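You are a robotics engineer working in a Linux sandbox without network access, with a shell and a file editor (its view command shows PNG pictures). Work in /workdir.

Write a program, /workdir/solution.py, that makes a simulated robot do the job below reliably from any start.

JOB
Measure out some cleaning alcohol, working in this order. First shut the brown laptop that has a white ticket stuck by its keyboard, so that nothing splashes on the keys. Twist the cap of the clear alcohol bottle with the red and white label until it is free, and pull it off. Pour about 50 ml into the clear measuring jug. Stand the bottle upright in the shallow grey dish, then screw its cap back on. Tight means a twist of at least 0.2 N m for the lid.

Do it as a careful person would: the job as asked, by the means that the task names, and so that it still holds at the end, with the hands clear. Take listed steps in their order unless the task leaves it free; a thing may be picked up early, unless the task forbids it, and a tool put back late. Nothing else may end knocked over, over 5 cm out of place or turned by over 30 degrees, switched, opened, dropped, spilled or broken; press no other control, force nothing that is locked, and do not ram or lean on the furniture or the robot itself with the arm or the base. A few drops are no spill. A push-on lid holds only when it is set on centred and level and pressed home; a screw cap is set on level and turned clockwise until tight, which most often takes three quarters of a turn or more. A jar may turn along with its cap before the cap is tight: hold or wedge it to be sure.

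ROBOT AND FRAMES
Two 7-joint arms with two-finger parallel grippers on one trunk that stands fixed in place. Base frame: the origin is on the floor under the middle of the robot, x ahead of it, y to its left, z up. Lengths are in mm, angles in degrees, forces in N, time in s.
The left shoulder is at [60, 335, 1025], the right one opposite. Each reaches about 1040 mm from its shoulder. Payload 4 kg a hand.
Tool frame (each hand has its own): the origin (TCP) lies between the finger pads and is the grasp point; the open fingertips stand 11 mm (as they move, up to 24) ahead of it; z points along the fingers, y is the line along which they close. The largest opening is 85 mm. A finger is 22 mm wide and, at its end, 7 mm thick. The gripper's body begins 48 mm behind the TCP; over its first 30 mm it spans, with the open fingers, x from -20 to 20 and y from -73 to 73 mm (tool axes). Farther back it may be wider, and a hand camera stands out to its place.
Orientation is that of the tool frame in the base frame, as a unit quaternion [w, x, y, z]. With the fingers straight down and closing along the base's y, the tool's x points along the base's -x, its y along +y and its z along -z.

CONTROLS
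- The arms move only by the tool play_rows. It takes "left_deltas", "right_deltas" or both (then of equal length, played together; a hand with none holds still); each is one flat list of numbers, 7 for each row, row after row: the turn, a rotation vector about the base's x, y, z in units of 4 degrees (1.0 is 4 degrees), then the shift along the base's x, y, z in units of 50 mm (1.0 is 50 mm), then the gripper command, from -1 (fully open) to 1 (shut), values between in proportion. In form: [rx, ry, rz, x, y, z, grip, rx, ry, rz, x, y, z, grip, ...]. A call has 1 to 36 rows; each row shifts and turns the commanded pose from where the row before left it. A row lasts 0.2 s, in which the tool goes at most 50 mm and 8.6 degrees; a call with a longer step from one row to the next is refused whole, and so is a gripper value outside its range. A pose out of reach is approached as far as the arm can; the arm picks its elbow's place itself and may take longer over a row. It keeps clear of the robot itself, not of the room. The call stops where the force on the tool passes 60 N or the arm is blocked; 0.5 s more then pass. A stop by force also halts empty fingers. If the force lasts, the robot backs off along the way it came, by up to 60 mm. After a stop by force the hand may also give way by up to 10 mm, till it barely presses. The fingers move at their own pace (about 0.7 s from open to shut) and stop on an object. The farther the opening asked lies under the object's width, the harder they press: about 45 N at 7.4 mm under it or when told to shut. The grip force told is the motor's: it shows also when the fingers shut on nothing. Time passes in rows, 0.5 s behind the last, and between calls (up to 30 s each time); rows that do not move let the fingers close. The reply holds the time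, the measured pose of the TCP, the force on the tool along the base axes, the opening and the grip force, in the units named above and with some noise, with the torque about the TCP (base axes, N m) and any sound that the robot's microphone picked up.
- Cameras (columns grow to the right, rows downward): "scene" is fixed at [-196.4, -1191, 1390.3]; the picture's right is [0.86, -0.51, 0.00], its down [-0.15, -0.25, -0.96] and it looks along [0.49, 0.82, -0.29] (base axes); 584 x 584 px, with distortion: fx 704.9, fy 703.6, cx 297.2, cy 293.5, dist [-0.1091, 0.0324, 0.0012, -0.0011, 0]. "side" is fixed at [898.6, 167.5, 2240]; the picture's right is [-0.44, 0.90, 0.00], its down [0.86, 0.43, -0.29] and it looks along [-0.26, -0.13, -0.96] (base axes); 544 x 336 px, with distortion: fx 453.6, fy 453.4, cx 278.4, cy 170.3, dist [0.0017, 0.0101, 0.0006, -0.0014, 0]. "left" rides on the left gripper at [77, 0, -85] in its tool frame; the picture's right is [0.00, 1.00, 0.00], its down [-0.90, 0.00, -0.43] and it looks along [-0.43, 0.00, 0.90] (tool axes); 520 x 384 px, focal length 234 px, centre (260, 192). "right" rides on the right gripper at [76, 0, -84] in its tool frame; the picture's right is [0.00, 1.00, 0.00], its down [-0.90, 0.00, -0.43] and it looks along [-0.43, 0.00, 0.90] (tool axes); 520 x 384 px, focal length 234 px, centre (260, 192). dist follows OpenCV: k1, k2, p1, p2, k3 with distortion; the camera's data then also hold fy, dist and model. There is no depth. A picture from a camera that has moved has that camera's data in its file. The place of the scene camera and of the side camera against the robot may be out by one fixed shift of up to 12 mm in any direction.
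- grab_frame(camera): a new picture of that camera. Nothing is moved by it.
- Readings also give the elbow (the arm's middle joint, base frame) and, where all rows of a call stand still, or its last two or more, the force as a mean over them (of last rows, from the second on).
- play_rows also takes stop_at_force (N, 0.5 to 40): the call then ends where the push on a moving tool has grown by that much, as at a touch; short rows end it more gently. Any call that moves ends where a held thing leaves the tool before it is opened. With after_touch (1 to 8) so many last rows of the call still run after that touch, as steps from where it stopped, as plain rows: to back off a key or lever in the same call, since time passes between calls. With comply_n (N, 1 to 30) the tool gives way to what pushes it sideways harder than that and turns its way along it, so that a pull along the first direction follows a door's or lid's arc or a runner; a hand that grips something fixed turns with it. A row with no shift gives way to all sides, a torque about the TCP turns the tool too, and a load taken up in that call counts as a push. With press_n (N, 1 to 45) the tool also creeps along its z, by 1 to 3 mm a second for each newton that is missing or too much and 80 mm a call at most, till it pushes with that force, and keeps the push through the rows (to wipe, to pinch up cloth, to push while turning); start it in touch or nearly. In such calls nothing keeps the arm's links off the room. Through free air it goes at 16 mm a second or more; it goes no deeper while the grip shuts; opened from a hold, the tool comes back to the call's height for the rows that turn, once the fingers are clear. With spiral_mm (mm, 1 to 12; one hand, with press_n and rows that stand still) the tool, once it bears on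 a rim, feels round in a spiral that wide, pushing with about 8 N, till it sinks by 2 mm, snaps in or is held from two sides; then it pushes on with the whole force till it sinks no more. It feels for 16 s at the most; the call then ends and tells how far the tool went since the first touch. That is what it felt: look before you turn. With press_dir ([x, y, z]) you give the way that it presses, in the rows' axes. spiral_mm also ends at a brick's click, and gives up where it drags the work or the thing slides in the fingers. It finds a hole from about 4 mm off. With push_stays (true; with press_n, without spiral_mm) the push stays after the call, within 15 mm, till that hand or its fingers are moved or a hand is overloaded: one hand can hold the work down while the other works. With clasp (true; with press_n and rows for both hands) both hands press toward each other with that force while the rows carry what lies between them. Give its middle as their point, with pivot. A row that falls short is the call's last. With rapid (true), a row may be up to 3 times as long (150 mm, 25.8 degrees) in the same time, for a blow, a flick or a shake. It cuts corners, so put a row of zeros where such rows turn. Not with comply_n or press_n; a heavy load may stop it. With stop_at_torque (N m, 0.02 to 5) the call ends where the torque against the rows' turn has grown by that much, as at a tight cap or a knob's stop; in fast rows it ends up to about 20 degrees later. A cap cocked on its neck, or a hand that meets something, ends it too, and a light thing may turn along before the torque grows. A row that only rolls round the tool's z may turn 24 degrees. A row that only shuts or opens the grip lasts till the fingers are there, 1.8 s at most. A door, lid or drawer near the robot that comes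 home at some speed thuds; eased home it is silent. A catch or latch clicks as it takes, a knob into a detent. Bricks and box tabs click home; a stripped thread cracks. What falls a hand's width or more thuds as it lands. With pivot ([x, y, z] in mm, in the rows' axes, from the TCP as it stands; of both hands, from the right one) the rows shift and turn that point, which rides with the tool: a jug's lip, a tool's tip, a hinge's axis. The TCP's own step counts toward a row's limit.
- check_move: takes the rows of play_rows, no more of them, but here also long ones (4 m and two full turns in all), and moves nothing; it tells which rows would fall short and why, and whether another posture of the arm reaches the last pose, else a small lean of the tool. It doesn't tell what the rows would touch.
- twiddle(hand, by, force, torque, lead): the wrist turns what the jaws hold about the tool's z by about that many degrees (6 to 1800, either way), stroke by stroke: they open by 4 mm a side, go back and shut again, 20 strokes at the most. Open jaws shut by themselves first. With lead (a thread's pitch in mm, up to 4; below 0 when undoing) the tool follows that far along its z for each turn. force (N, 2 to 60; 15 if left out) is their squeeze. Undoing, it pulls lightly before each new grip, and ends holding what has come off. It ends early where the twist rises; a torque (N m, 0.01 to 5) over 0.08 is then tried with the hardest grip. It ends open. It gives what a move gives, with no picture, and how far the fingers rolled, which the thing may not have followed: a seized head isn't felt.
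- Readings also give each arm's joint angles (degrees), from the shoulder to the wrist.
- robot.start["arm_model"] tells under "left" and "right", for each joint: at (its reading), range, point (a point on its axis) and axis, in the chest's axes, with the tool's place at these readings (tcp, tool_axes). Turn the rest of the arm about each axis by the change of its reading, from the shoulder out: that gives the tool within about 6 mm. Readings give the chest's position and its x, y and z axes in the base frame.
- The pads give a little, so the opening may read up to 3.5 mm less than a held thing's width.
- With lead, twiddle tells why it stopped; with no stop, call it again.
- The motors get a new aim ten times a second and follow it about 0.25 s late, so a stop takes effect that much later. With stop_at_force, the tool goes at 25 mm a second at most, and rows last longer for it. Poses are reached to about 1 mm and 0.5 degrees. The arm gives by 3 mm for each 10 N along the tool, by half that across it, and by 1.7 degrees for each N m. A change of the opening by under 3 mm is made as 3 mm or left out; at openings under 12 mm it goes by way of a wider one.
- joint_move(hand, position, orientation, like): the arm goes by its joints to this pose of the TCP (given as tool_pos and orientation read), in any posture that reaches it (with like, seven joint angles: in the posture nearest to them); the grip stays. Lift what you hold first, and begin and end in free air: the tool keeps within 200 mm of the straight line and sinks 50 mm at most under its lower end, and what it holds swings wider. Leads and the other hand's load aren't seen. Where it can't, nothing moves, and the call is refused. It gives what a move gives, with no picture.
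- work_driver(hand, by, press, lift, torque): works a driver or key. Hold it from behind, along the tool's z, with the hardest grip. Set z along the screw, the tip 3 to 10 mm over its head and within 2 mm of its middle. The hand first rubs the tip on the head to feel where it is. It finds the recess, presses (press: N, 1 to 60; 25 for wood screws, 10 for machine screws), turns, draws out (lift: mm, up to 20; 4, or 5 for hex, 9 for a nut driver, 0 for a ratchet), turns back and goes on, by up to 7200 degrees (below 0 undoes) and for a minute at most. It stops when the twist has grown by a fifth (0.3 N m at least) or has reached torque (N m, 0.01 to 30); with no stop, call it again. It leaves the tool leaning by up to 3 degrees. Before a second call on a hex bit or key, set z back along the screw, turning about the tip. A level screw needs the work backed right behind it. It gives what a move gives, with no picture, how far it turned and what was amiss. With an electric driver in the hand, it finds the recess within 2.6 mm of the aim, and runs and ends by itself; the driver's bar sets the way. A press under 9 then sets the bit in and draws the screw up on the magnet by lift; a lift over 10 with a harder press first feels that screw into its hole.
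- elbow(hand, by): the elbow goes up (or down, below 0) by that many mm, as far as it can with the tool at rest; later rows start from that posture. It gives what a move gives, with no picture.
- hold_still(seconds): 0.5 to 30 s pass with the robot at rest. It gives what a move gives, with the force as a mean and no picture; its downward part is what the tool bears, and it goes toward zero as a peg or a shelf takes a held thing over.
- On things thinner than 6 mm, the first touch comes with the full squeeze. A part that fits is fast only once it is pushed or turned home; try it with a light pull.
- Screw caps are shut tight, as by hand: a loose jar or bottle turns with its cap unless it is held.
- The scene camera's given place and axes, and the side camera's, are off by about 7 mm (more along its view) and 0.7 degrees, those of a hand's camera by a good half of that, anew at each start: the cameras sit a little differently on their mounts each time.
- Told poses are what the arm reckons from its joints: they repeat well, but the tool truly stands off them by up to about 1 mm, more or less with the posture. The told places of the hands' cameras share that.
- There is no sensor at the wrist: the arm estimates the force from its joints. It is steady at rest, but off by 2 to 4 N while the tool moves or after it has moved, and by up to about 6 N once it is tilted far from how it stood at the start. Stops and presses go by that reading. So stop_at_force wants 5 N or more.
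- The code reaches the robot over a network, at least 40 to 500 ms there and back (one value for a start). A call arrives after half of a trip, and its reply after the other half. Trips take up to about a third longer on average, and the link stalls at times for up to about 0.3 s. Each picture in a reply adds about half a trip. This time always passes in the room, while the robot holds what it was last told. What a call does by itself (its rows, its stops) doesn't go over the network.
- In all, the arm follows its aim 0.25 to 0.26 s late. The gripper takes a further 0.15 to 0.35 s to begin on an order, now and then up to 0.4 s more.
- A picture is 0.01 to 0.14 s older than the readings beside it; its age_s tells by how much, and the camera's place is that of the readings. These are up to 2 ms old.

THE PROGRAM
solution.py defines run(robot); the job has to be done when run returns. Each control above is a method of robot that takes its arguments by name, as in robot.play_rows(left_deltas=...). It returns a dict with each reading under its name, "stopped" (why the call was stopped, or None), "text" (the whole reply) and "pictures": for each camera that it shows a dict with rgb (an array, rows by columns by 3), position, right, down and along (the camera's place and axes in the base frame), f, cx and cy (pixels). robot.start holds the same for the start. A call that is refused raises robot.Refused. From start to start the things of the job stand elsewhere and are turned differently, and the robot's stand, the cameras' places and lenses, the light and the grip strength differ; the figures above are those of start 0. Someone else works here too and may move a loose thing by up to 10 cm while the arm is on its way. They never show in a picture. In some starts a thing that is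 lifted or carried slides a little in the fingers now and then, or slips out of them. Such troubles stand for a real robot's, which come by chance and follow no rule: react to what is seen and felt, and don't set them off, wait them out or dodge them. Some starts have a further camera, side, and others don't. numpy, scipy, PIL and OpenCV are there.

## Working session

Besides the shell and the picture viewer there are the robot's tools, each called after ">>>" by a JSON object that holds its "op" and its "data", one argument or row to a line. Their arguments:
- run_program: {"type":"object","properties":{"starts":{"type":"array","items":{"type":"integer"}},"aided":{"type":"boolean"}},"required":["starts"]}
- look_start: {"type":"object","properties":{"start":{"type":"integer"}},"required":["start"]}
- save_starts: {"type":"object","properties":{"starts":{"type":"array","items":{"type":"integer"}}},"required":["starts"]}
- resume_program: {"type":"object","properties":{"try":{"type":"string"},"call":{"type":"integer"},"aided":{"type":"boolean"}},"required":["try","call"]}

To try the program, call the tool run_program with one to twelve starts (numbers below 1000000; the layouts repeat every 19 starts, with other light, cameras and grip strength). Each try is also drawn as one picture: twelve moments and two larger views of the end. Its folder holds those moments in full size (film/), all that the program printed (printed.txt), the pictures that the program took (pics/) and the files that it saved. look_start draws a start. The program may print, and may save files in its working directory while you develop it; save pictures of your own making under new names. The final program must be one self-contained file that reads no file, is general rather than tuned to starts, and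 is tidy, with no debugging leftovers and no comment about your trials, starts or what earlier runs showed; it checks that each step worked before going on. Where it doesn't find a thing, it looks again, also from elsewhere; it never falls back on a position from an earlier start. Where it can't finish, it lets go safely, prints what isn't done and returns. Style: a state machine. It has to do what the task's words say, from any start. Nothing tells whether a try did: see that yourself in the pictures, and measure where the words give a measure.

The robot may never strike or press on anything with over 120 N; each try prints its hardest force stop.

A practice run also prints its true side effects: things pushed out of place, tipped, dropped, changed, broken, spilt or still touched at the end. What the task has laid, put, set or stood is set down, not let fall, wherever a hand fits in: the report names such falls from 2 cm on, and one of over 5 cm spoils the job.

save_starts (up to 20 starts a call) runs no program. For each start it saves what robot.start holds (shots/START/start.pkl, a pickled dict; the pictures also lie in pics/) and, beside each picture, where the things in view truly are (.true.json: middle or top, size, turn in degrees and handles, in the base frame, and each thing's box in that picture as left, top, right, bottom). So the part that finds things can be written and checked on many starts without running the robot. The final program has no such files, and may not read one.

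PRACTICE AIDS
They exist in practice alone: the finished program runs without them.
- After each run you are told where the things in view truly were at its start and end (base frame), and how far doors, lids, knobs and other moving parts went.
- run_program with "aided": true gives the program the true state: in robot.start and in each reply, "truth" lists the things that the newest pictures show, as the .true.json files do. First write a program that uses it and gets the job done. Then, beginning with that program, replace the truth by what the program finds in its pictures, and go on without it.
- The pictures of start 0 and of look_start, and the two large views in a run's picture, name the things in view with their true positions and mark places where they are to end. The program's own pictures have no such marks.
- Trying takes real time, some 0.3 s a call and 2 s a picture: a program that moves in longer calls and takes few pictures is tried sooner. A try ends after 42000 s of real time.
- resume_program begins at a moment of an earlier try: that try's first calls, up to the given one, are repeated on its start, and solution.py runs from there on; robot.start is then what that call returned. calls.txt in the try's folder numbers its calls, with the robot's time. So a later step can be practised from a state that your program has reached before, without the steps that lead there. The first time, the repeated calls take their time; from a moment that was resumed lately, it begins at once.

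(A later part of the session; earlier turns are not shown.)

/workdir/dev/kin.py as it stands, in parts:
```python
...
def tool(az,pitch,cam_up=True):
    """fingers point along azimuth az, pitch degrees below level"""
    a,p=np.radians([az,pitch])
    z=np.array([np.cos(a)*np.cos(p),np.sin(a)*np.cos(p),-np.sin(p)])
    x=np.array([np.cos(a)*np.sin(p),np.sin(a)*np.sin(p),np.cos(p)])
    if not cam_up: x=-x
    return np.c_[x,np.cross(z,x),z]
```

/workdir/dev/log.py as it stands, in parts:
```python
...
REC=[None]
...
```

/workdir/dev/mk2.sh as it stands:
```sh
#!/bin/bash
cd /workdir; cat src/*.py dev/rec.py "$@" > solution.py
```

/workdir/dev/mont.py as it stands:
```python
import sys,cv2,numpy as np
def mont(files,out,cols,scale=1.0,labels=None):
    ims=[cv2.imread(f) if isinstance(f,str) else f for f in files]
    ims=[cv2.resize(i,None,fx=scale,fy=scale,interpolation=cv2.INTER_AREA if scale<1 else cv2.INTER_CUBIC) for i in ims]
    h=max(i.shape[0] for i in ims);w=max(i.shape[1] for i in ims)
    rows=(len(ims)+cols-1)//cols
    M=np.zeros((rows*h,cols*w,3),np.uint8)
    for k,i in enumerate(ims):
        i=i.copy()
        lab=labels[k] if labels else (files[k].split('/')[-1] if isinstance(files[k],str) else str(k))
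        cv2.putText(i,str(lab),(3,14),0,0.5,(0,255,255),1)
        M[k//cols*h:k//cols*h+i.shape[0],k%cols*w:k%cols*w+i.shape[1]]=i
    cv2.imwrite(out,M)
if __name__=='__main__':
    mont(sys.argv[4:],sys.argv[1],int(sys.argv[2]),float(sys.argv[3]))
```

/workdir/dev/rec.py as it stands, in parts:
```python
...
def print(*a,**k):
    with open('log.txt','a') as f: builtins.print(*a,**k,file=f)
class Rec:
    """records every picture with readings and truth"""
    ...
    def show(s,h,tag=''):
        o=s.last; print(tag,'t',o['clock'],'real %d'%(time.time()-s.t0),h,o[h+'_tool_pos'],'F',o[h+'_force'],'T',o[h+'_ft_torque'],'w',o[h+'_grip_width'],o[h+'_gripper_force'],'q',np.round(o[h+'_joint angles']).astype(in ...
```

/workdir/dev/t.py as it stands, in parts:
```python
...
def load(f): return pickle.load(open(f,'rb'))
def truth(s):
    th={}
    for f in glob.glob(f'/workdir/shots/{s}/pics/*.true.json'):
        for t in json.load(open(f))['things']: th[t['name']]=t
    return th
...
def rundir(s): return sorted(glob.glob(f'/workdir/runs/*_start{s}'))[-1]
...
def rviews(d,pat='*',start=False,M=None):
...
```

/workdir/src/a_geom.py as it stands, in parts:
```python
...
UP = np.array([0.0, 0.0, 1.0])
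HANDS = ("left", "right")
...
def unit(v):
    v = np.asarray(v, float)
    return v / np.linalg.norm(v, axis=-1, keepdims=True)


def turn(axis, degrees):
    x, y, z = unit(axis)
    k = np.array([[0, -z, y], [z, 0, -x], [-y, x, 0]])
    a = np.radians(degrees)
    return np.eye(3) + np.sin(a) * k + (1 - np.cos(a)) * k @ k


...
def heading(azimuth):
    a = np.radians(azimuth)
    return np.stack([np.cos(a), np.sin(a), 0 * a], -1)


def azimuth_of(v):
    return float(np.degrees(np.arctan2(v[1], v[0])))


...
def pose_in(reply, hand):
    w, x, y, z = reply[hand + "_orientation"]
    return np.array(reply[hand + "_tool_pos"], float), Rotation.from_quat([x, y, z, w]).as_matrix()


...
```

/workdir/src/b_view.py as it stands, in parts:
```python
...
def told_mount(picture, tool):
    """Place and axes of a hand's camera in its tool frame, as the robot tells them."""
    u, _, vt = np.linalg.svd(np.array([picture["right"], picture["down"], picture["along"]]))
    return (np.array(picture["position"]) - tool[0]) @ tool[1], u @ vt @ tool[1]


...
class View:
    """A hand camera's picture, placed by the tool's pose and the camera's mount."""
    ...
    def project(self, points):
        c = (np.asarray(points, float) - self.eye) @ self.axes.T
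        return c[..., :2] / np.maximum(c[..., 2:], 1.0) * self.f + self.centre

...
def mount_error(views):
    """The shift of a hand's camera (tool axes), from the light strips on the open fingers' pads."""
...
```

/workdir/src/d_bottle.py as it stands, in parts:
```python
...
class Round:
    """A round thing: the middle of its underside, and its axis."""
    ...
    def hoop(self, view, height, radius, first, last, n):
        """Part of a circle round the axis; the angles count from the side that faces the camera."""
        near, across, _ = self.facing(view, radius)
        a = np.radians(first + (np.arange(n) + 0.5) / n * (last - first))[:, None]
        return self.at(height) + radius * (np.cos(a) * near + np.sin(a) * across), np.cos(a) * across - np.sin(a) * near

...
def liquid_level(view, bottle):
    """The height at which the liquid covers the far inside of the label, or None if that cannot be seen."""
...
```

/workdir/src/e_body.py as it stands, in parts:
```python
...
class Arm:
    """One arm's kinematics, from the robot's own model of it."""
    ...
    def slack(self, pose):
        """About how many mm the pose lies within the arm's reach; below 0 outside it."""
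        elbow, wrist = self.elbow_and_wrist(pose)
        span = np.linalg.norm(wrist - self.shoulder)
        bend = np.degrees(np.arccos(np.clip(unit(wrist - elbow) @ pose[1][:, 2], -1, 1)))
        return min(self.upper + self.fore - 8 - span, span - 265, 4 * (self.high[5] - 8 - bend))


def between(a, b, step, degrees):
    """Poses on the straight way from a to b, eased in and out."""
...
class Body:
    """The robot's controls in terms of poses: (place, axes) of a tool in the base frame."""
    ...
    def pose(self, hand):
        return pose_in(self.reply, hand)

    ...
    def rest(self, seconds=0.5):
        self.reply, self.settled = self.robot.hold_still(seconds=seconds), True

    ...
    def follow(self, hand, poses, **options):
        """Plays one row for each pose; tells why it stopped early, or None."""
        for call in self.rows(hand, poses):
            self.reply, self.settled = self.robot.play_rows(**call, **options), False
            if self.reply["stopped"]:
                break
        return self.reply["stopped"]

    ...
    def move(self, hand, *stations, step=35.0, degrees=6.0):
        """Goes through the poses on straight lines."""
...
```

View /workdir/view/m.png

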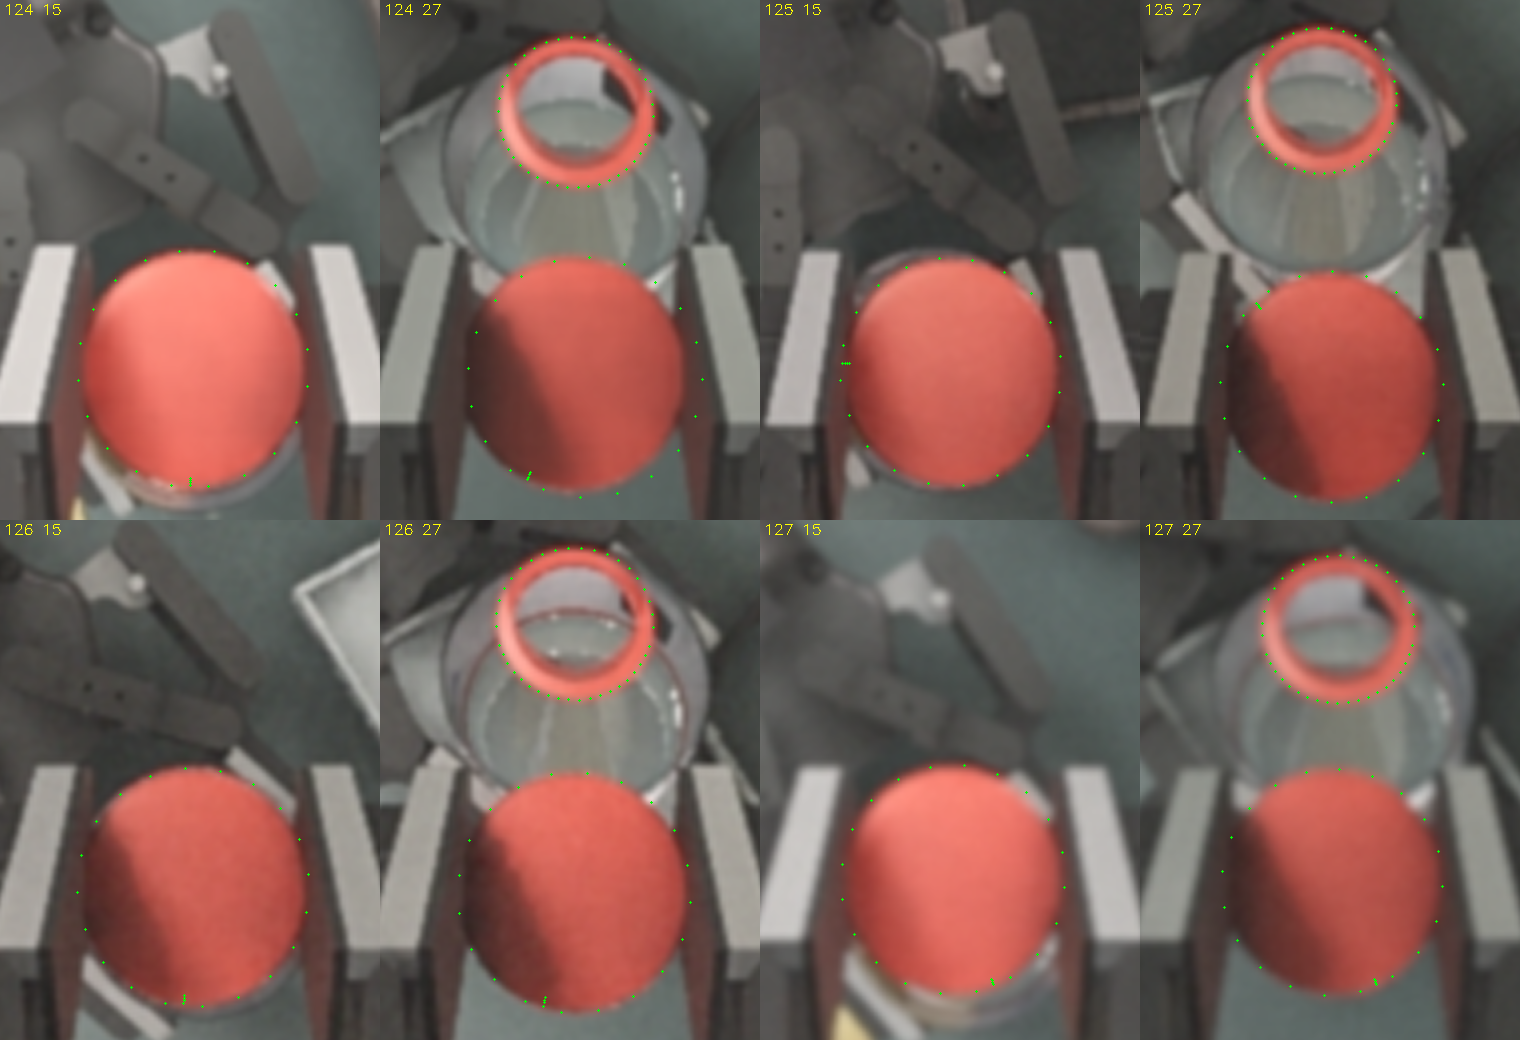

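```bash
cd /workdir; cat > /tmp/a.py <<'E'
exec(open('/workdir/dev/t.py').read())
d=rundir(124); st=load(d+'/start.pkl'); arm=Arm(st['arm_model']['left'],np.array(st['chest position']))
print(arm.low,arm.high,arm.upper,arm.fore,arm.hand,arm.shoulder)
for s in (124,125,126,127):
  for v in rviews(rundir(s)):
    if int(v.name[:3]) in (17,18,19):
        L=v.last; p=pose_in(L,'left'); print(s,v.name,p[0],'z',p[1][:,2],'q',L['left_joint angles'],L['left_elbow'],'slack %.0f'%arm.slack(p),L['left_force'])
E
python3 /tmp/a.py; python3 dev/mont.py view/m.png 3 1 runs/013_start124/film/07* runs/013_start124/film/08* runs/013_start124/film/06*; ls runs/013_start124/film runs/013_start124/pics | head -30; grep -n '' runs/013_start124/calls.txt | sed -n 100,116p
```

```text
[-175. -126. -175.    2. -175. -117. -175.] [175. 126. 175. 145. 175. 117. 175.] 420.7577093767862 314.44439890066417 309.50006462034844 [  60.1  330.  1024.7]
124 017_go_to_jug_left [ 843.2 -310.2  994.8] z [ 0.78 -0.59 -0.2 ] q [28.5, 87.3, -85.6, 29.2, -36.4, -23.5, 119.6] [434.0, 138.8, 1051.0] slack 18 [-0.5, -0.8, -2.7]
124 018_pour_right [ 841.3 -309.9  958.6] z [ 0.85 -0.48 -0.19] q [33.0, 87.8, -71.1, 27.4, -28.5, -29.4, 136.8] [418.1, 109.0, 1046.9] slack 15 [-1.1, -2.5, -1.9]
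124 019_pour_left [ 843.4 -309.3  977.8] z [ 0.78 -0.59 -0.22] q [28.6, 88.3, -85.2, 29.2, -35.8, -23.6, 118.4] [434.1, 139.0, 1044.0] slack 18 [-2.6, -2.4, -3.6]
125 017_go_to_jug_left [ 595.7 -161.4  996.1] z [ 0.62 -0.76 -0.2 ] q [-2.7, 100.7, -105.8, 108.5, -20.5, -59.6, 119.4] [474.1, 362.9, 952.9] slack 166 [-5.7, -3.7, -5.0]
125 018_pour_right [ 594.8 -164.1  998.8] z [ 0.73 -0.66 -0.18] q [1.1, 88.4, -91.4, 109.7, -13.3, -69.1, 135.2] [481.0, 334.0, 1042.9] slack 160 [-7.4, -5.7, -5.5]
125 019_pour_left [ 594.  -163.9  999.2] z [ 0.61 -0.76 -0.23] q [-2.1, 98.6, -105.9, 108.0, -23.2, -60.9, 119.3] [476.0, 359.0, 967.9] slack 169 [-4.5, -4.2, -5.6]
126 017_go_to_jug_left [ 632.2 -374.   995.3] z [ 0.52 -0.83 -0.19] q [28.8, 65.8, -42.2, 68.2, -0.2, -22.8, 38.7] [398.0, 151.8, 1201.0] slack 119 [2.1, -3.1, -3.3]
126 018_pour_right [ 632.4 -375.3  995. ] z [ 0.63 -0.76 -0.15] q [42.1, 60.7, -18.5, 70.3, -6.0, -31.8, 61.3] [336.1, 88.8, 1232.0] slack 125 [0.3, -3.2, -2.9]
126 019_pour_left [ 632.  -374.4  995.4] z [ 0.53 -0.83 -0.19] q [29.3, 65.6, -41.3, 68.4, -0.5, -23.5, 38.2] [396.1, 149.1, 1203.0] slack 120 [0.6, -2.6, -1.6]
127 017_go_to_jug_left [ 736.4 -199.7  995.2] z [ 0.69 -0.7  -0.2 ] q [3.7, 74.7, -69.5, 80.1, -14.6, -32.0, 76.8] [464.0, 314.1, 1142.0] slack 166 [-1.7, -2.6, -2.0]
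127 018_pour_right [ 734.2 -199.   995. ] z [ 0.78 -0.61 -0.15] q [11.5, 67.1, -53.4, 82.7, -10.7, -42.5, 95.6] [438.9, 261.2, 1193.0] slack 176 [-0.3, -1.3, -1.5]
127 019_pour_left [ 734.2 -199.   996.1] z [ 0.69 -0.69 -0.19] q [3.7, 74.9, -69.8, 81.0, -13.7, -33.6, 76.5] [464.1, 312.9, 1140.0] slack 170 [-0.1, -2.3, -1.6]
runs/013_start124/film:
00_0s.png
01_19s.png
02_55s.png
03_70s.png
04_91s.png
05_110s.png
06_133s.png
07_156s.png
08_183s.png
09_204s.png
10_246s.png
11_290s.png

runs/013_start124/pics:
000_left.json
000_left.png
000_right.json
000_right.png
000_scene.json
000_scene.png
000_side.json
000_side.png
004_left.json
004_left.png
008_right.json
008_right.png
012_right.json
012_right.png
022_left.json
100:100 220.7 s grab_frame
101:101 221.7 s grab_frame
102:102 224.6 s play_rows
103:103 225.8 s hold_still
104:104 226.1 s grab_frame
105:105 228.7 s play_rows
106:106 230.9 s play_rows
107:107 232.1 s hold_still
108:108 232.4 s grab_frame
109:109 234.6 s play_rows
110:110 235.9 s hold_still
111:111 236.2 s grab_frame
112:112 238.2 s play_rows
113:113 239.8 s play_rows
114:114 245.7 s play_rows
115:115 247.1 s hold_still
116:116 247.4 s grab_frame
```

```bash
cd /workdir; cat > dev/x5.py <<'E'
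def bare(robot,d):
    """a Job on a resumed state"""
    r=REC[0]=Rec(robot); st=pickle.load(open(d+'/start.pkl','rb')) if os.path.exists(d+'/start.pkl') else None
    return r,st
import os
def run(robot):
    r=REC[0]=Rec(robot); print(list(robot.start.keys()), os.path.exists('/workdir/runs/013_start124/start.pkl'))
    b=Body.__new__(Body); b.robot=r; b.asked={'left':52.,'right':22.}; b.rest()
    r.show('left','start'); p,R=b.pose('left'); az=azimuth_of(R[:,2])
    def go(poses,tag):
        b.follow('left',poses); r.show('left',tag+' want %s'%poses[-1][0]); b.rest(); r.show('left','    rest')
    go(between((p,R),(p+25*UP,R),5,5),'up')
    go(between(b.pose('left'),(p,R),5,5),'down')
    for t in range(0,60,10):
        go([(p,turn(heading(az),a)@R) for a in np.linspace(t,t+10,5)[1:]],'tilt %d'%(t+10))
    go([(p,turn(heading(az),a)@R) for a in np.linspace(60,0,25)[1:]],'back')
    o=r.elbow(hand='left',by=150); b.reply=o; r.show('left','elbow')
    for t in range(0,60,20):
        go([(p,turn(heading(az),a)@R) for a in np.linspace(t,t+20,5)[1:]],'tilt %d'%(t+20))
E
dev/mk2.sh dev/log.py dev/x5.py
```

```text
(no output)
```

>>> {"op": "resume_program", "data": {
  "try": "013_start124",
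  "call": 72,
  "aided": true
}}

```text
start 124: the program crashed; ended at 199 s after 16 calls; force stops 0; side effects: alcohol bottle tipped; alcohol bottle is still touched; alcohol bottle/cap is still touched; picture: runs/014_start124/film.png
truly, at the start (base frame, mm): ticketed laptop lid middle [909.0, 244.0, 914.0], turned to 70.0 degrees (shut 0.0, open 112.0); alcohol bottle middle [579.0, -6.0, 844.0], turned -59.0 degrees; measuring jug middle [797.0, -401.0, 832.0], turned 89.0 degrees; parts dish middle [850.0, -120.0, 766.0], turned 90.0 degrees; lid middle [579.0, -6.0, 923.0], turned -59.0 degrees
truly, at the end (base frame, mm): ticketed laptop lid middle [818.0, 242.0, 786.0], turned to -0.0 degrees (shut 0.0, open 112.0); alcohol bottle middle [840.0, -312.0, 941.0], turned -29.0 degrees; measuring jug middle [797.0, -401.0, 832.0], turned 89.0 degrees; parts dish middle [850.0, -120.0, 766.0], turned 90.0 degrees; lid middle [632.0, -505.0, 1043.0], turned -104.0 degrees; charger lead middle [901.0, -297.0, 763.0]; laptop charger middle [950.0, -400.0, 775.0], turned 0.0 degrees; mains lead middle [1001.0, -220.0, 771.0]; charger tip middle [1089.0, -360.0, 765.0], turned 11.0 degrees; loose mains plug middle [1114.0, -241.0, 767.0], turned -33.0 degrees
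truly, parts that move: ticketed laptop lid turns from 0 (shut) to 112 (open) degrees: 70 at the start, -0 to 70 on the way, -0 at the end; right desk top drawer slides from 0 (shut) to 430 (open) mm: 0 at the start, 0 to 0 on the way, 0 at the end; right desk second drawer slides from 0 (shut) to 430 (open) mm: 0 at the start, 0 to 0 on the way, 0 at the end
Traceback (most recent call last):
  File "solution.py", line 1276, in run
    go([(p,turn(heading(az),a)@R) for a in np.linspace(t,t+10,5)[1:]],'tilt %d'%(t+10))
    ~~^^^^^^^^^^^^^^^^^^^^^^^^^^^^^^^^^^^^^^^^^^^^^^^^^^^^^^^^^^^^^^^^^^^^^^^^^^^^^^^^^
  File "solution.py", line 1272, in go
    b.follow('left',poses); r.show('left',tag+' want %s'%poses[-1][0]); b.rest(); r.show('left','    rest')
    ~~~~~~~~^^^^^^^^^^^^^^
  File "solution.py", line 721, in follow
    self.reply, self.settled = self.robot.play_rows(**call, **options), False
                               ~~~~~~~~~~~~~~~~~~~~^^^^^^^^^^^^^^^^^^^
  File "solution.py", line 1227, in f
    try: o=getattr(s.r,name)(**kw)
           ~~~~~~~~~~~~~~~~~^^^^^^
Refused: row 1 steps farther than a row can; nothing moved
```

```bash
cd /workdir; cut -c1-260 runs/014_start124/log.txt | sed 's/ T \[[^]]*\]//; s/real [0-9]* left//'
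```

```text
['stopped', 'text', 'clock', 'left_tool_pos', 'left_orientation', 'left_force', 'left_ft_torque', 'left_grip_width', 'left_gripper_force', 'left_joint angles', 'left_elbow', 'right_tool_pos', 'right_orientation', 'right_force', 'right_ft_torque', 'right_grip_w
start t 175.6  [843.4, -310.3, 995.5] F [-0.5, -0.8, -2.6] w 59.5 40.8 q [28, 87, -86, 29, -36, -24, 120] elb 1051
   [play_rows] stopped in row 7 (left hand): the arm was blocked; the commanded pose is now the measured one
up want [ 843.4 -310.3 1020.5] t 178.3  [842.7, -310.4, 981.5] F [-2.4, -0.7, -2.9] w 59.5 40.6 q [29, 87, -84, 28, -43, -24, 123] elb 1051
    rest t 179.5  [842.6, -310.4, 981.3] F [-2.2, -0.6, -2.8] w 59.5 40.4 q [29, 87, -84, 28, -43, -24, 124] elb 1051
down want [ 843.4 -310.3  995.5] t 181.3  [843.0, -310.2, 990.3] F [0.1, -4.3, -3.0] w 59.5 39.8 q [28, 87, -83, 29, -37, -23, 118] elb 1052
    rest t 182.6  [842.7, -310.5, 990.7] F [0.0, -4.2, -3.1] w 59.5 40.6 q [29, 87, -83, 29, -37, -23, 118] elb 1052
tilt 10 want [ 843.4 -310.3  995.5] t 184.3  [843.1, -309.7, 981.0] F [-0.7, -3.4, -3.2] w 59.5 40.8 q [30, 87, -82, 28, -36, -26, 125] elb 1051
    rest t 185.6  [843.2, -310.0, 981.4] F [0.0, -2.5, -3.7] w 59.5 40.8 q [30, 87, -82, 28, -36, -25, 125] elb 1051
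   [play_rows] stopped in row 4 (left hand): the arm was blocked; the commanded pose is now the measured one
tilt 20 want [ 843.4 -310.3  995.5] t 187.7  [842.1, -310.6, 968.8] F [-1.5, -2.4, -1.8] w 59.5 40.7 q [31, 87, -76, 28, -34, -26, 128] elb 1052
    rest t 188.9  [842.2, -310.4, 968.6] F [-1.4, -2.5, -1.7] w 59.5 40.3 q [31, 87, -76, 28, -34, -26, 128] elb 1052
   [play_rows] stopped in row 4 (left hand): the arm was blocked; the commanded pose is now the measured one
tilt 30 want [ 843.4 -310.3  995.5] t 191.0  [841.7, -309.3, 957.9] F [-0.6, -1.9, -2.3] w 59.5 40.1 q [32, 88, -73, 28, -33, -28, 132] elb 1049
    rest t 192.3  [841.7, -309.1, 957.2] F [-0.5, -2.3, -1.9] w 59.5 40.8 q [32, 88, -73, 28, -33, -28, 132] elb 1049
   [play_rows] stopped in row 4 (left hand): the arm was blocked; the commanded pose is now the measured one
tilt 40 want [ 843.4 -310.3  995.5] t 194.4  [841.2, -310.3, 952.5] F [0.0, -1.4, -1.8] w 59.5 40.2 q [33, 88, -69, 27, -30, -29, 136] elb 1046
    rest t 195.7  [841.3, -309.9, 951.5] F [-0.1, -1.5, -1.8] w 59.5 40.3 q [33, 88, -69, 27, -30, -29, 136] elb 1046
   [play_rows] stopped in row 4 (left hand): the arm was blocked; the commanded pose is now the measured one
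tilt 50 want [ 843.4 -310.3  995.5] t 197.8  [840.8, -309.4, 939.4] F [-0.8, -2.1, -2.5] w 59.5 39.9 q [34, 88, -66, 27, -28, -30, 141] elb 1042
    rest t 199.1  [841.1, -309.1, 938.2] F [-0.7, -2.0, -2.4] w 59.5 40.6 q [34, 89, -66, 27, -28, -30, 141] elb 1041
REFUSED play_rows row 1 steps farther than a row can; nothing moved
```

```bash
cd /workdir; cat > dev/x5.py <<'E'
def run(robot):
    r=REC[0]=Rec(robot)
    b=Body.__new__(Body); b.robot=r; b.asked={'left':52.,'right':22.}; b.rest()
    r.show('left','start'); p,R=b.pose('left'); az=azimuth_of(R[:,2]); rad=unit((p-[60,330,0])*[1,1,0])
    def go(pose,tag,**k):
        b.follow('left',between(b.pose('left'),pose,5,3)); r.show('left',tag+' err %s'%(b.pose('left')[0]-pose[0]))
    q0=np.array(b.reply['left_joint angles'])
    for t in (-30,-55,0,30,0):
        Q=turn(R[:,2],t)@R; x,y,z,w=Rotation.from_matrix(Q).as_quat().tolist()
        try:
            b.reply=r.joint_move(hand='left',position=p.tolist(),orientation=[w,x,y,z],like=(q0+[0,0,0,0,0,0,t]).tolist()); r.show('left','jm %d'%t)
        except r.Refused: pass
    for t in (15,30,45,0):
        go((p,turn(R[:,2],t)@R),'roll %d'%t)
    for back in (15,30,45,60,80):
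        go((p-back*rad,R),'back %d r %.0f'%(back,np.linalg.norm((p-back*rad-[60,330,0])[:2])))
        go((p-back*rad+30*UP,R),'   up')
        go((p-back*rad,R),'   down')
E
dev/mk2.sh dev/log.py dev/x5.py
```

```text
(no output)
```

>>> {"op": "resume_program", "data": {
  "try": "013_start124",
  "call": 72,
  "aided": true
}}

```text
start 124: the program ran to its end; ended at 238 s after 25 calls; force stops 0; side effects: alcohol bottle is still touched; alcohol bottle/cap is still touched; picture: runs/015_start124/film.png
truly, at the start (base frame, mm): ticketed laptop lid middle [909.0, 244.0, 914.0], turned to 70.0 degrees (shut 0.0, open 112.0); alcohol bottle middle [579.0, -6.0, 844.0], turned -59.0 degrees; measuring jug middle [797.0, -401.0, 832.0], turned 89.0 degrees; parts dish middle [850.0, -120.0, 766.0], turned 90.0 degrees; lid middle [579.0, -6.0, 923.0], turned -59.0 degrees
truly, at the end (base frame, mm): ticketed laptop lid middle [818.0, 242.0, 786.0], turned to -0.0 degrees (shut 0.0, open 112.0); alcohol bottle middle [782.0, -259.0, 1000.0], turned -24.0 degrees; measuring jug middle [797.0, -401.0, 832.0], turned 89.0 degrees; parts dish middle [850.0, -120.0, 766.0], turned 90.0 degrees; lid middle [632.0, -505.0, 1043.0], turned -104.0 degrees; charger lead middle [901.0, -297.0, 763.0]; laptop charger middle [950.0, -400.0, 775.0], turned 0.0 degrees; mains lead middle [1001.0, -220.0, 771.0]; charger tip middle [1089.0, -360.0, 765.0], turned 11.0 degrees; loose mains plug middle [1114.0, -241.0, 767.0], turned -33.0 degrees
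truly, parts that move: ticketed laptop lid turns from 0 (shut) to 112 (open) degrees: 70 at the start, -0 to 70 on the way, -0 at the end
```

```bash
cd /workdir; cut -c1-260 runs/015_start124/log.txt | sed 's/ T \[[^]]*\]//; s/real [0-9]* left//; s/ w 59.[0-9] [0-9.]*//; s/; the commanded.*//'
```

```text
start t 175.6  [843.1, -310.1, 995.4] F [-0.5, -0.8, -2.6] q [28, 87, -86, 29, -36, -24, 120] elb 1051
jm -30 t 178.2  [842.1, -309.6, 973.0] F [-1.3, -2.7, -1.6] q [28, 87, -80, 29, -39, -22, 87] elb 1051
jm -55 t 180.4  [843.2, -310.1, 995.5] F [-2.6, -1.7, -3.0] q [28, 87, -85, 29, -37, -23, 64] elb 1052
jm 0 t 184.0  [842.8, -309.3, 970.3] F [0.1, -3.3, -4.1] q [29, 87, -78, 29, -41, -22, 116] elb 1053
jm 30 t 186.5  [842.1, -309.8, 967.8] F [0.3, -2.9, -3.2] q [29, 87, -78, 29, -41, -22, 146] elb 1050
jm 0 t 189.7  [842.8, -310.2, 993.8] F [-0.6, -3.6, -3.8] q [28, 87, -84, 29, -37, -23, 118] elb 1053
roll 15 err [ -0.2   0.5 -21.1] t 191.9  [842.9, -309.6, 974.3] F [-2.7, -1.2, -2.2] q [29, 87, -77, 29, -40, -22, 130] elb 1055
   [play_rows] stopped in row 8 (left hand): the arm was blocked
roll 30 err [ -2.3   0.8 -46. ] t 194.8  [840.8, -309.3, 949.4] F [0.3, -2.2, -2.3] q [29, 86, -68, 29, -46, -19, 142] elb 1059
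   [play_rows] stopped in row 12 (left hand): the arm was blocked
roll 45 err [ -2.2   2.3 -57.9] t 198.5  [840.9, -307.8, 937.5] F [-1.5, -2.7, -3.2] q [29, 86, -65, 29, -46, -19, 152] elb 1059
roll 0 err [-1.6 -1.7 -1. ] t 203.4  [841.5, -311.8, 994.4] F [-0.9, -3.2, -2.6] q [29, 86, -81, 29, -40, -23, 118] elb 1059
back 15 r 996 err [0.8 0.2 2.6] t 205.5  [832.3, -300.4, 998.0] F [0.0, -4.3, -3.4] q [25, 86, -81, 37, -33, -26, 111] elb 1064
   up err [-0.4  0.  -0.2] t 207.9  [831.1, -300.6, 1025.2] F [-1.3, -3.7, -3.1] q [26, 83, -80, 36, -39, -27, 115] elb 1081
   down err [ 0.6  0.2 -0.2] t 210.3  [832.1, -300.4, 995.2] F [-0.3, -1.2, -0.9] q [25, 86, -82, 37, -33, -26, 111] elb 1061
back 30 r 981 err [-0.2  0.   0.2] t 212.3  [819.7, -291.1, 995.6] F [-1.1, -1.8, -3.7] q [22, 85, -82, 44, -29, -30, 107] elb 1064
   up err [-0.4  0.1  0.4] t 214.7  [819.5, -291.0, 1025.8] F [-0.8, -2.0, -3.0] q [23, 82, -81, 43, -35, -30, 110] elb 1087
   down err [-0.1  0.  -0.7] t 217.2  [819.8, -291.1, 994.7] F [-0.5, -1.2, -5.2] q [22, 86, -82, 44, -29, -30, 107] elb 1064
back 45 r 966 err [ 0.3 -0.3  0.7] t 219.0  [808.6, -281.9, 996.1] F [0.1, 0.9, -2.2] q [20, 85, -82, 50, -27, -33, 104] elb 1068
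   up err [-0.3 -0.1  0.7] t 221.4  [808.0, -281.7, 1026.1] F [-0.4, -2.6, -4.2] q [20, 82, -83, 49, -32, -33, 108] elb 1085
   down err [-0.2  0.3 -0.9] t 224.0  [808.1, -281.3, 994.5] F [-1.5, -2.0, -2.0] q [20, 85, -82, 50, -26, -34, 103] elb 1067
back 60 r 951 err [ 0.5 -0.2  0.3] t 225.9  [797.1, -272.3, 995.7] F [-1.8, -1.8, -2.9] q [18, 85, -84, 55, -24, -36, 103] elb 1065
   up err [-1.1 -0.9 -0.3] t 228.3  [795.5, -273.0, 1025.1] F [-1.2, -2.4, -2.7] q [18, 82, -82, 54, -29, -36, 105] elb 1090
   down err [0.8 0.2 0.1] t 230.6  [797.4, -271.9, 995.5] F [-1.4, -3.2, -4.4] q [18, 85, -83, 55, -24, -36, 102] elb 1067
back 80 r 931 err [-0.1  0.2  0.9] t 232.8  [781.1, -259.3, 996.3] F [-0.1, -2.3, -3.9] q [15, 85, -83, 62, -23, -40, 100] elb 1070
   up err [-0.5  0.2 -1.1] t 235.2  [780.7, -259.3, 1024.3] F [-1.1, -3.1, -3.4] q [16, 82, -84, 61, -27, -40, 102] elb 1090
   down err [0.1 0.9 0.4] t 237.6  [781.3, -258.6, 995.8] F [0.7, -2.4, -1.1] q [15, 85, -84, 62, -22, -40, 100] elb 1069
```

```bash
cd /workdir; cat > /tmp/a.py <<'E'
exec(open('/workdir/dev/t.py').read())
for s in range(120,128):
    V=rviews(rundir(s))
    print(s,'L',[int(v.last['left_elbow'][2]) for v in V][3::2],'\n    R',[int(v.last['right_elbow'][2]) for v in V][3::2])
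    v=[v for v in V if 'take' in v.name][-1]; b=Round(np.append(v.truth['alcohol bottle']['centre'][:2],760))
    hs=np.arange(150,200); uv=v.project(np.array([b.hoop(v,h,15,-1,1,1)[0][0] for h in hs])); print('    top visible',hs[uv[:,1]>3].max(), (v.eye-v.tool[0])@v.tool[1], 'level', liquid_level(v,b))
E
python3 /tmp/a.py
cat > dev/x5.py <<'E'
def run(robot):
    r=REC[0]=Rec(robot)
    b=Body.__new__(Body); b.robot=r; b.asked={'left':52.,'right':22.}; b.rest()
    def st(tag):
        b.rest(); r.grab_frame(camera='left'); r.show('right',tag); print('    ',r.truth['lid'],r.truth['alcohol bottle']['centre'],r.truth['alcohol bottle']['tilt'])
    st('start'); p,R=b.pose('right')
    for off in ((0,0),(3,0),(0,-2)):
        b.move('right',(b.pose('right')[0]*[1,1,0]+[0,0,p[2]+5],R),step=3); b.move('right',(p+[*off,5],R),step=3)
        b.follow('right',[(p+[*off,5-k],R) for k in range(1,22)],stop_at_force=5); st('touch')
        b.follow('right',[b.pose('right')]*3,press_n=8,spiral_mm=4,press_dir=[0,0,-1]); st('spiral')
E
dev/mk2.sh dev/log.py dev/x5.py
```

```text
120 L [1387, 1175, 1193, 1190, 1192, 1192, 1191] 
    R [1342, 1342, 1342, 1279, 1339, 1262, 1284]
    top visible 171 [ 76.5   -4.44 -80.82] level 74.59048767421741
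121 L [1386, 1076, 1054, 1052, 1058, 1053, 1059] 
    R [1340, 1340, 1340, 1239, 1228, 1169, 1191]
    top visible 174 [ 76.52   1.49 -90.22] level 58.263406257561535
122 L [1399, 973, 928, 928, 931, 933, 924] 
    R [1341, 1341, 1341, 1399, 1234, 1387, 1401]
    top visible 169 [ 72.31   5.7  -81.56] level 65.02265993026799
123 L [1404, 1022, 1000, 1000, 1007, 1009, 1000] 
    R [1340, 1340, 1340, 1282, 1303, 1249, 1268]
    top visible 168 [ 71.83  -0.17 -81.04] level 54.38089895896312Traceback (most recent call last):
  File "/tmp/a.py", line 3, in <module>
    V=rviews(rundir(s))
  File "<string>", line 47, in rviews
  File "<string>", line 42, in rmounts
TypeError: unsupported operand type(s) for +: 'float' and 'NoneType'
```

>>> {"op": "resume_program", "data": {
  "try": "013_start124",
  "call": 107,
  "aided": true
}}

```text
start 124: the program ran to its end; ended at 321 s after 27 calls; force stops 0; side effects: alcohol bottle is still touched; water jug is still touched; picture: runs/016_start124/film.png
truly, at the start (base frame, mm): ticketed laptop lid middle [909.0, 244.0, 914.0], turned to 70.0 degrees (shut 0.0, open 112.0); alcohol bottle middle [579.0, -6.0, 844.0], turned -59.0 degrees; measuring jug middle [797.0, -401.0, 832.0], turned 89.0 degrees; parts dish middle [850.0, -120.0, 766.0], turned 90.0 degrees; lid middle [579.0, -6.0, 923.0], turned -59.0 degrees
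truly, at the end (base frame, mm): ticketed laptop lid middle [818.0, 242.0, 786.0], turned to -0.0 degrees (shut 0.0, open 112.0); alcohol bottle middle [851.0, -121.0, 848.0], turned -51.0 degrees; measuring jug middle [797.0, -408.0, 832.0], turned 88.0 degrees; parts dish middle [850.0, -120.0, 766.0], turned 90.0 degrees; charger lead middle [901.0, -297.0, 763.0]; mains lead middle [1001.0, -220.0, 771.0]; laptop charger middle [950.0, -400.0, 775.0], turned 0.0 degrees; lid middle [584.0, -415.0, 775.0], turned 111.0 degrees; loose mains plug middle [1114.0, -241.0, 767.0], turned -33.0 degrees; charger tip middle [1089.0, -360.0, 765.0], turned 11.0 degrees; ticketed laptop middle [820.0, 242.0, 770.0], turned -89.0 degrees
truly, parts that move: ticketed laptop lid turns from 0 (shut) to 112 (open) degrees: 70 at the start, -0 to 70 on the way, -0 at the end
```

```bash
cd /workdir; cut -c1-300 runs/016_start124/log.txt | sed 's/ q \[.*//; s/; the commanded.*//; s/.name.: .lid., //; s/.size.: [^]]*\], //'
```

```text
start t 233.6 real 8 right [812.4, -266.8, 944.5] F [0.1, 2.2, -0.6] T [-0.35, -0.05, 0.06] w 22.4 0.0
     {'centre': [584.0, -415.0, 775.0], 'yaw': 111.0, 'tilt': 90, 'foot_top_z': [754.0, 796.0]} [851.0, -121.0, 848.0] 0
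touch t 242.6 real 33 right [813.2, -267.0, 928.5] F [0.4, 3.3, 0.5] T [-0.55, 0.04, 0.07] w 22.4 0.0
     {'centre': [584.0, -415.0, 775.0], 'yaw': 111.0, 'tilt': 90, 'foot_top_z': [754.0, 796.0]} [851.0, -121.0, 848.0] 0
   [play_rows] the right tool went since the first touch: [1.1, -1.2, -2.9]
spiral t 258.3 real 80 right [813.8, -267.2, 848.8] F [1.3, 1.6, -0.5] T [-0.32, 0.14, 0.17] w 22.4 0.1
     {'centre': [584.0, -415.0, 775.0], 'yaw': 111.0, 'tilt': 90, 'foot_top_z': [754.0, 796.0]} [851.0, -121.0, 848.0] 0
touch t 274.9 real 124 right [816.1, -266.8, 929.2] F [-0.3, 3.3, -0.4] T [-0.46, -0.1, -0.11] w 22.4 0.0
     {'centre': [584.0, -415.0, 775.0], 'yaw': 111.0, 'tilt': 90, 'foot_top_z': [754.0, 796.0]} [851.0, -121.0, 848.0] 0
spiral t 289.4 real 161 right [816.1, -266.6, 848.9] F [0.9, 1.9, -1.3] T [-0.25, 0.06, 0.16] w 22.4 0.1
     {'centre': [584.0, -415.0, 775.0], 'yaw': 111.0, 'tilt': 90, 'foot_top_z': [754.0, 796.0]} [851.0, -121.0, 848.0] 0
touch t 306.1 real 203 right [812.5, -269.6, 928.3] F [-1.4, 1.9, 0.6] T [-0.36, -0.22, -0.1] w 22.4 0.1
     {'centre': [584.0, -415.0, 775.0], 'yaw': 111.0, 'tilt': 90, 'foot_top_z': [754.0, 796.0]} [851.0, -121.0, 848.0] 0
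spiral t 320.6 real 241 right [812.1, -268.6, 850.2] F [-0.4, 4.2, 3.1] T [-0.65, -0.01, 0.03] w 22.4 0.1
     {'centre': [584.0, -415.0, 775.0], 'yaw': 111.0, 'tilt': 90, 'foot_top_z': [754.0, 796.0]} [851.0, -121.0, 848.0] 0
```

```bash
cd /workdir; ls runs/016_start124 runs/016_start124/film; cat runs/016_start124/calls.txt | sed -n '78,110p' | tr '\n' ';'; cat > /tmp/a.py <<'E'
exec(open('/workdir/dev/t.py').read())
ims=[]
for s in range(124,128):
  st=load(glob.glob(f'runs/013_start{s}')[0]+'/start.pkl')
  for h in HANDS:
    m=told_mount(st['pictures'][h],pose_in(st,h)); v=View(st['pictures'][h],pose_in(st,h),85,m); e=mount_error([v]); print(s,h,e)
    if e is None: ims.append(show(v,(),2,0.7)[330:])
mont(ims,'view/m.png',1,1)
E
python3 /tmp/a.py
```

```text
runs/016_start124:
001_x_left.pkl
002_x_left.pkl
003_x_left.pkl
004_x_left.pkl
005_x_left.pkl
006_x_left.pkl
007_x_left.pkl
calls.txt
film
film.png
log.txt
pics
printed.txt
solution.py
start.pkl

runs/016_start124/film:
00_174s.png
01_183s.png
02_193s.png
03_203s.png
04_214s.png
05_227s.png
06_257s.png
07_274s.png
08_288s.png
09_305s.png
10_321s.png
11_321s.png
78 184.3 s hold_still;79 184.6 s grab_frame;80 191.4 s play_rows;81 193.2 s play_rows;82 194.5 s hold_still;83 194.8 s grab_frame;84 197.3 s play_rows;85 198.6 s hold_still;86 198.9 s grab_frame;87 201.8 s play_rows;88 203.1 s hold_still;89 203.4 s grab_frame;90 206.2 s play_rows;91 207.5 s hold_still;92 207.8 s grab_frame;93 211.0 s play_rows;94 212.7 s play_rows;95 214.0 s hold_still;96 214.3 s grab_frame;97 215.5 s play_rows;98 217.6 s play_rows;99 218.9 s hold_still;100 219.2 s grab_frame;101 220.3 s grab_frame;102 223.1 s play_rows;103 224.4 s hold_still;104 224.7 s grab_frame;105 227.3 s play_rows;106 229.7 s play_rows;107 230.9 s hold_still;108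 232.3 s hold_still;109 233.6 s hold_still;110 233.9 s grab_frame;124 left [ 3.37 -3.68 -7.25]
124 right [-2.53  0.54 -1.21]
125 left [ 1.47 -1.79  1.57]
125 right [ 5.78 -2.68 -5.87]
126 left [-7.1  -0.79  2.75]
126 right [ 0.   -0.92 -0.03]
127 left [-1.77 -0.95 -8.94]
127 right [ 1.09  3.55 -4.74]Traceback (most recent call last):
  File "/tmp/a.py", line 8, in <module>
    mont(ims,'view/m.png',1,1)
    ~~~~^^^^^^^^^^^^^^^^^^^^^^
  File "/workdir/dev/mont.py", line 5, in mont
    h=max(i.shape[0] for i in ims);w=max(i.shape[1] for i in ims)
ValueError: max() iterable argument is empty
```

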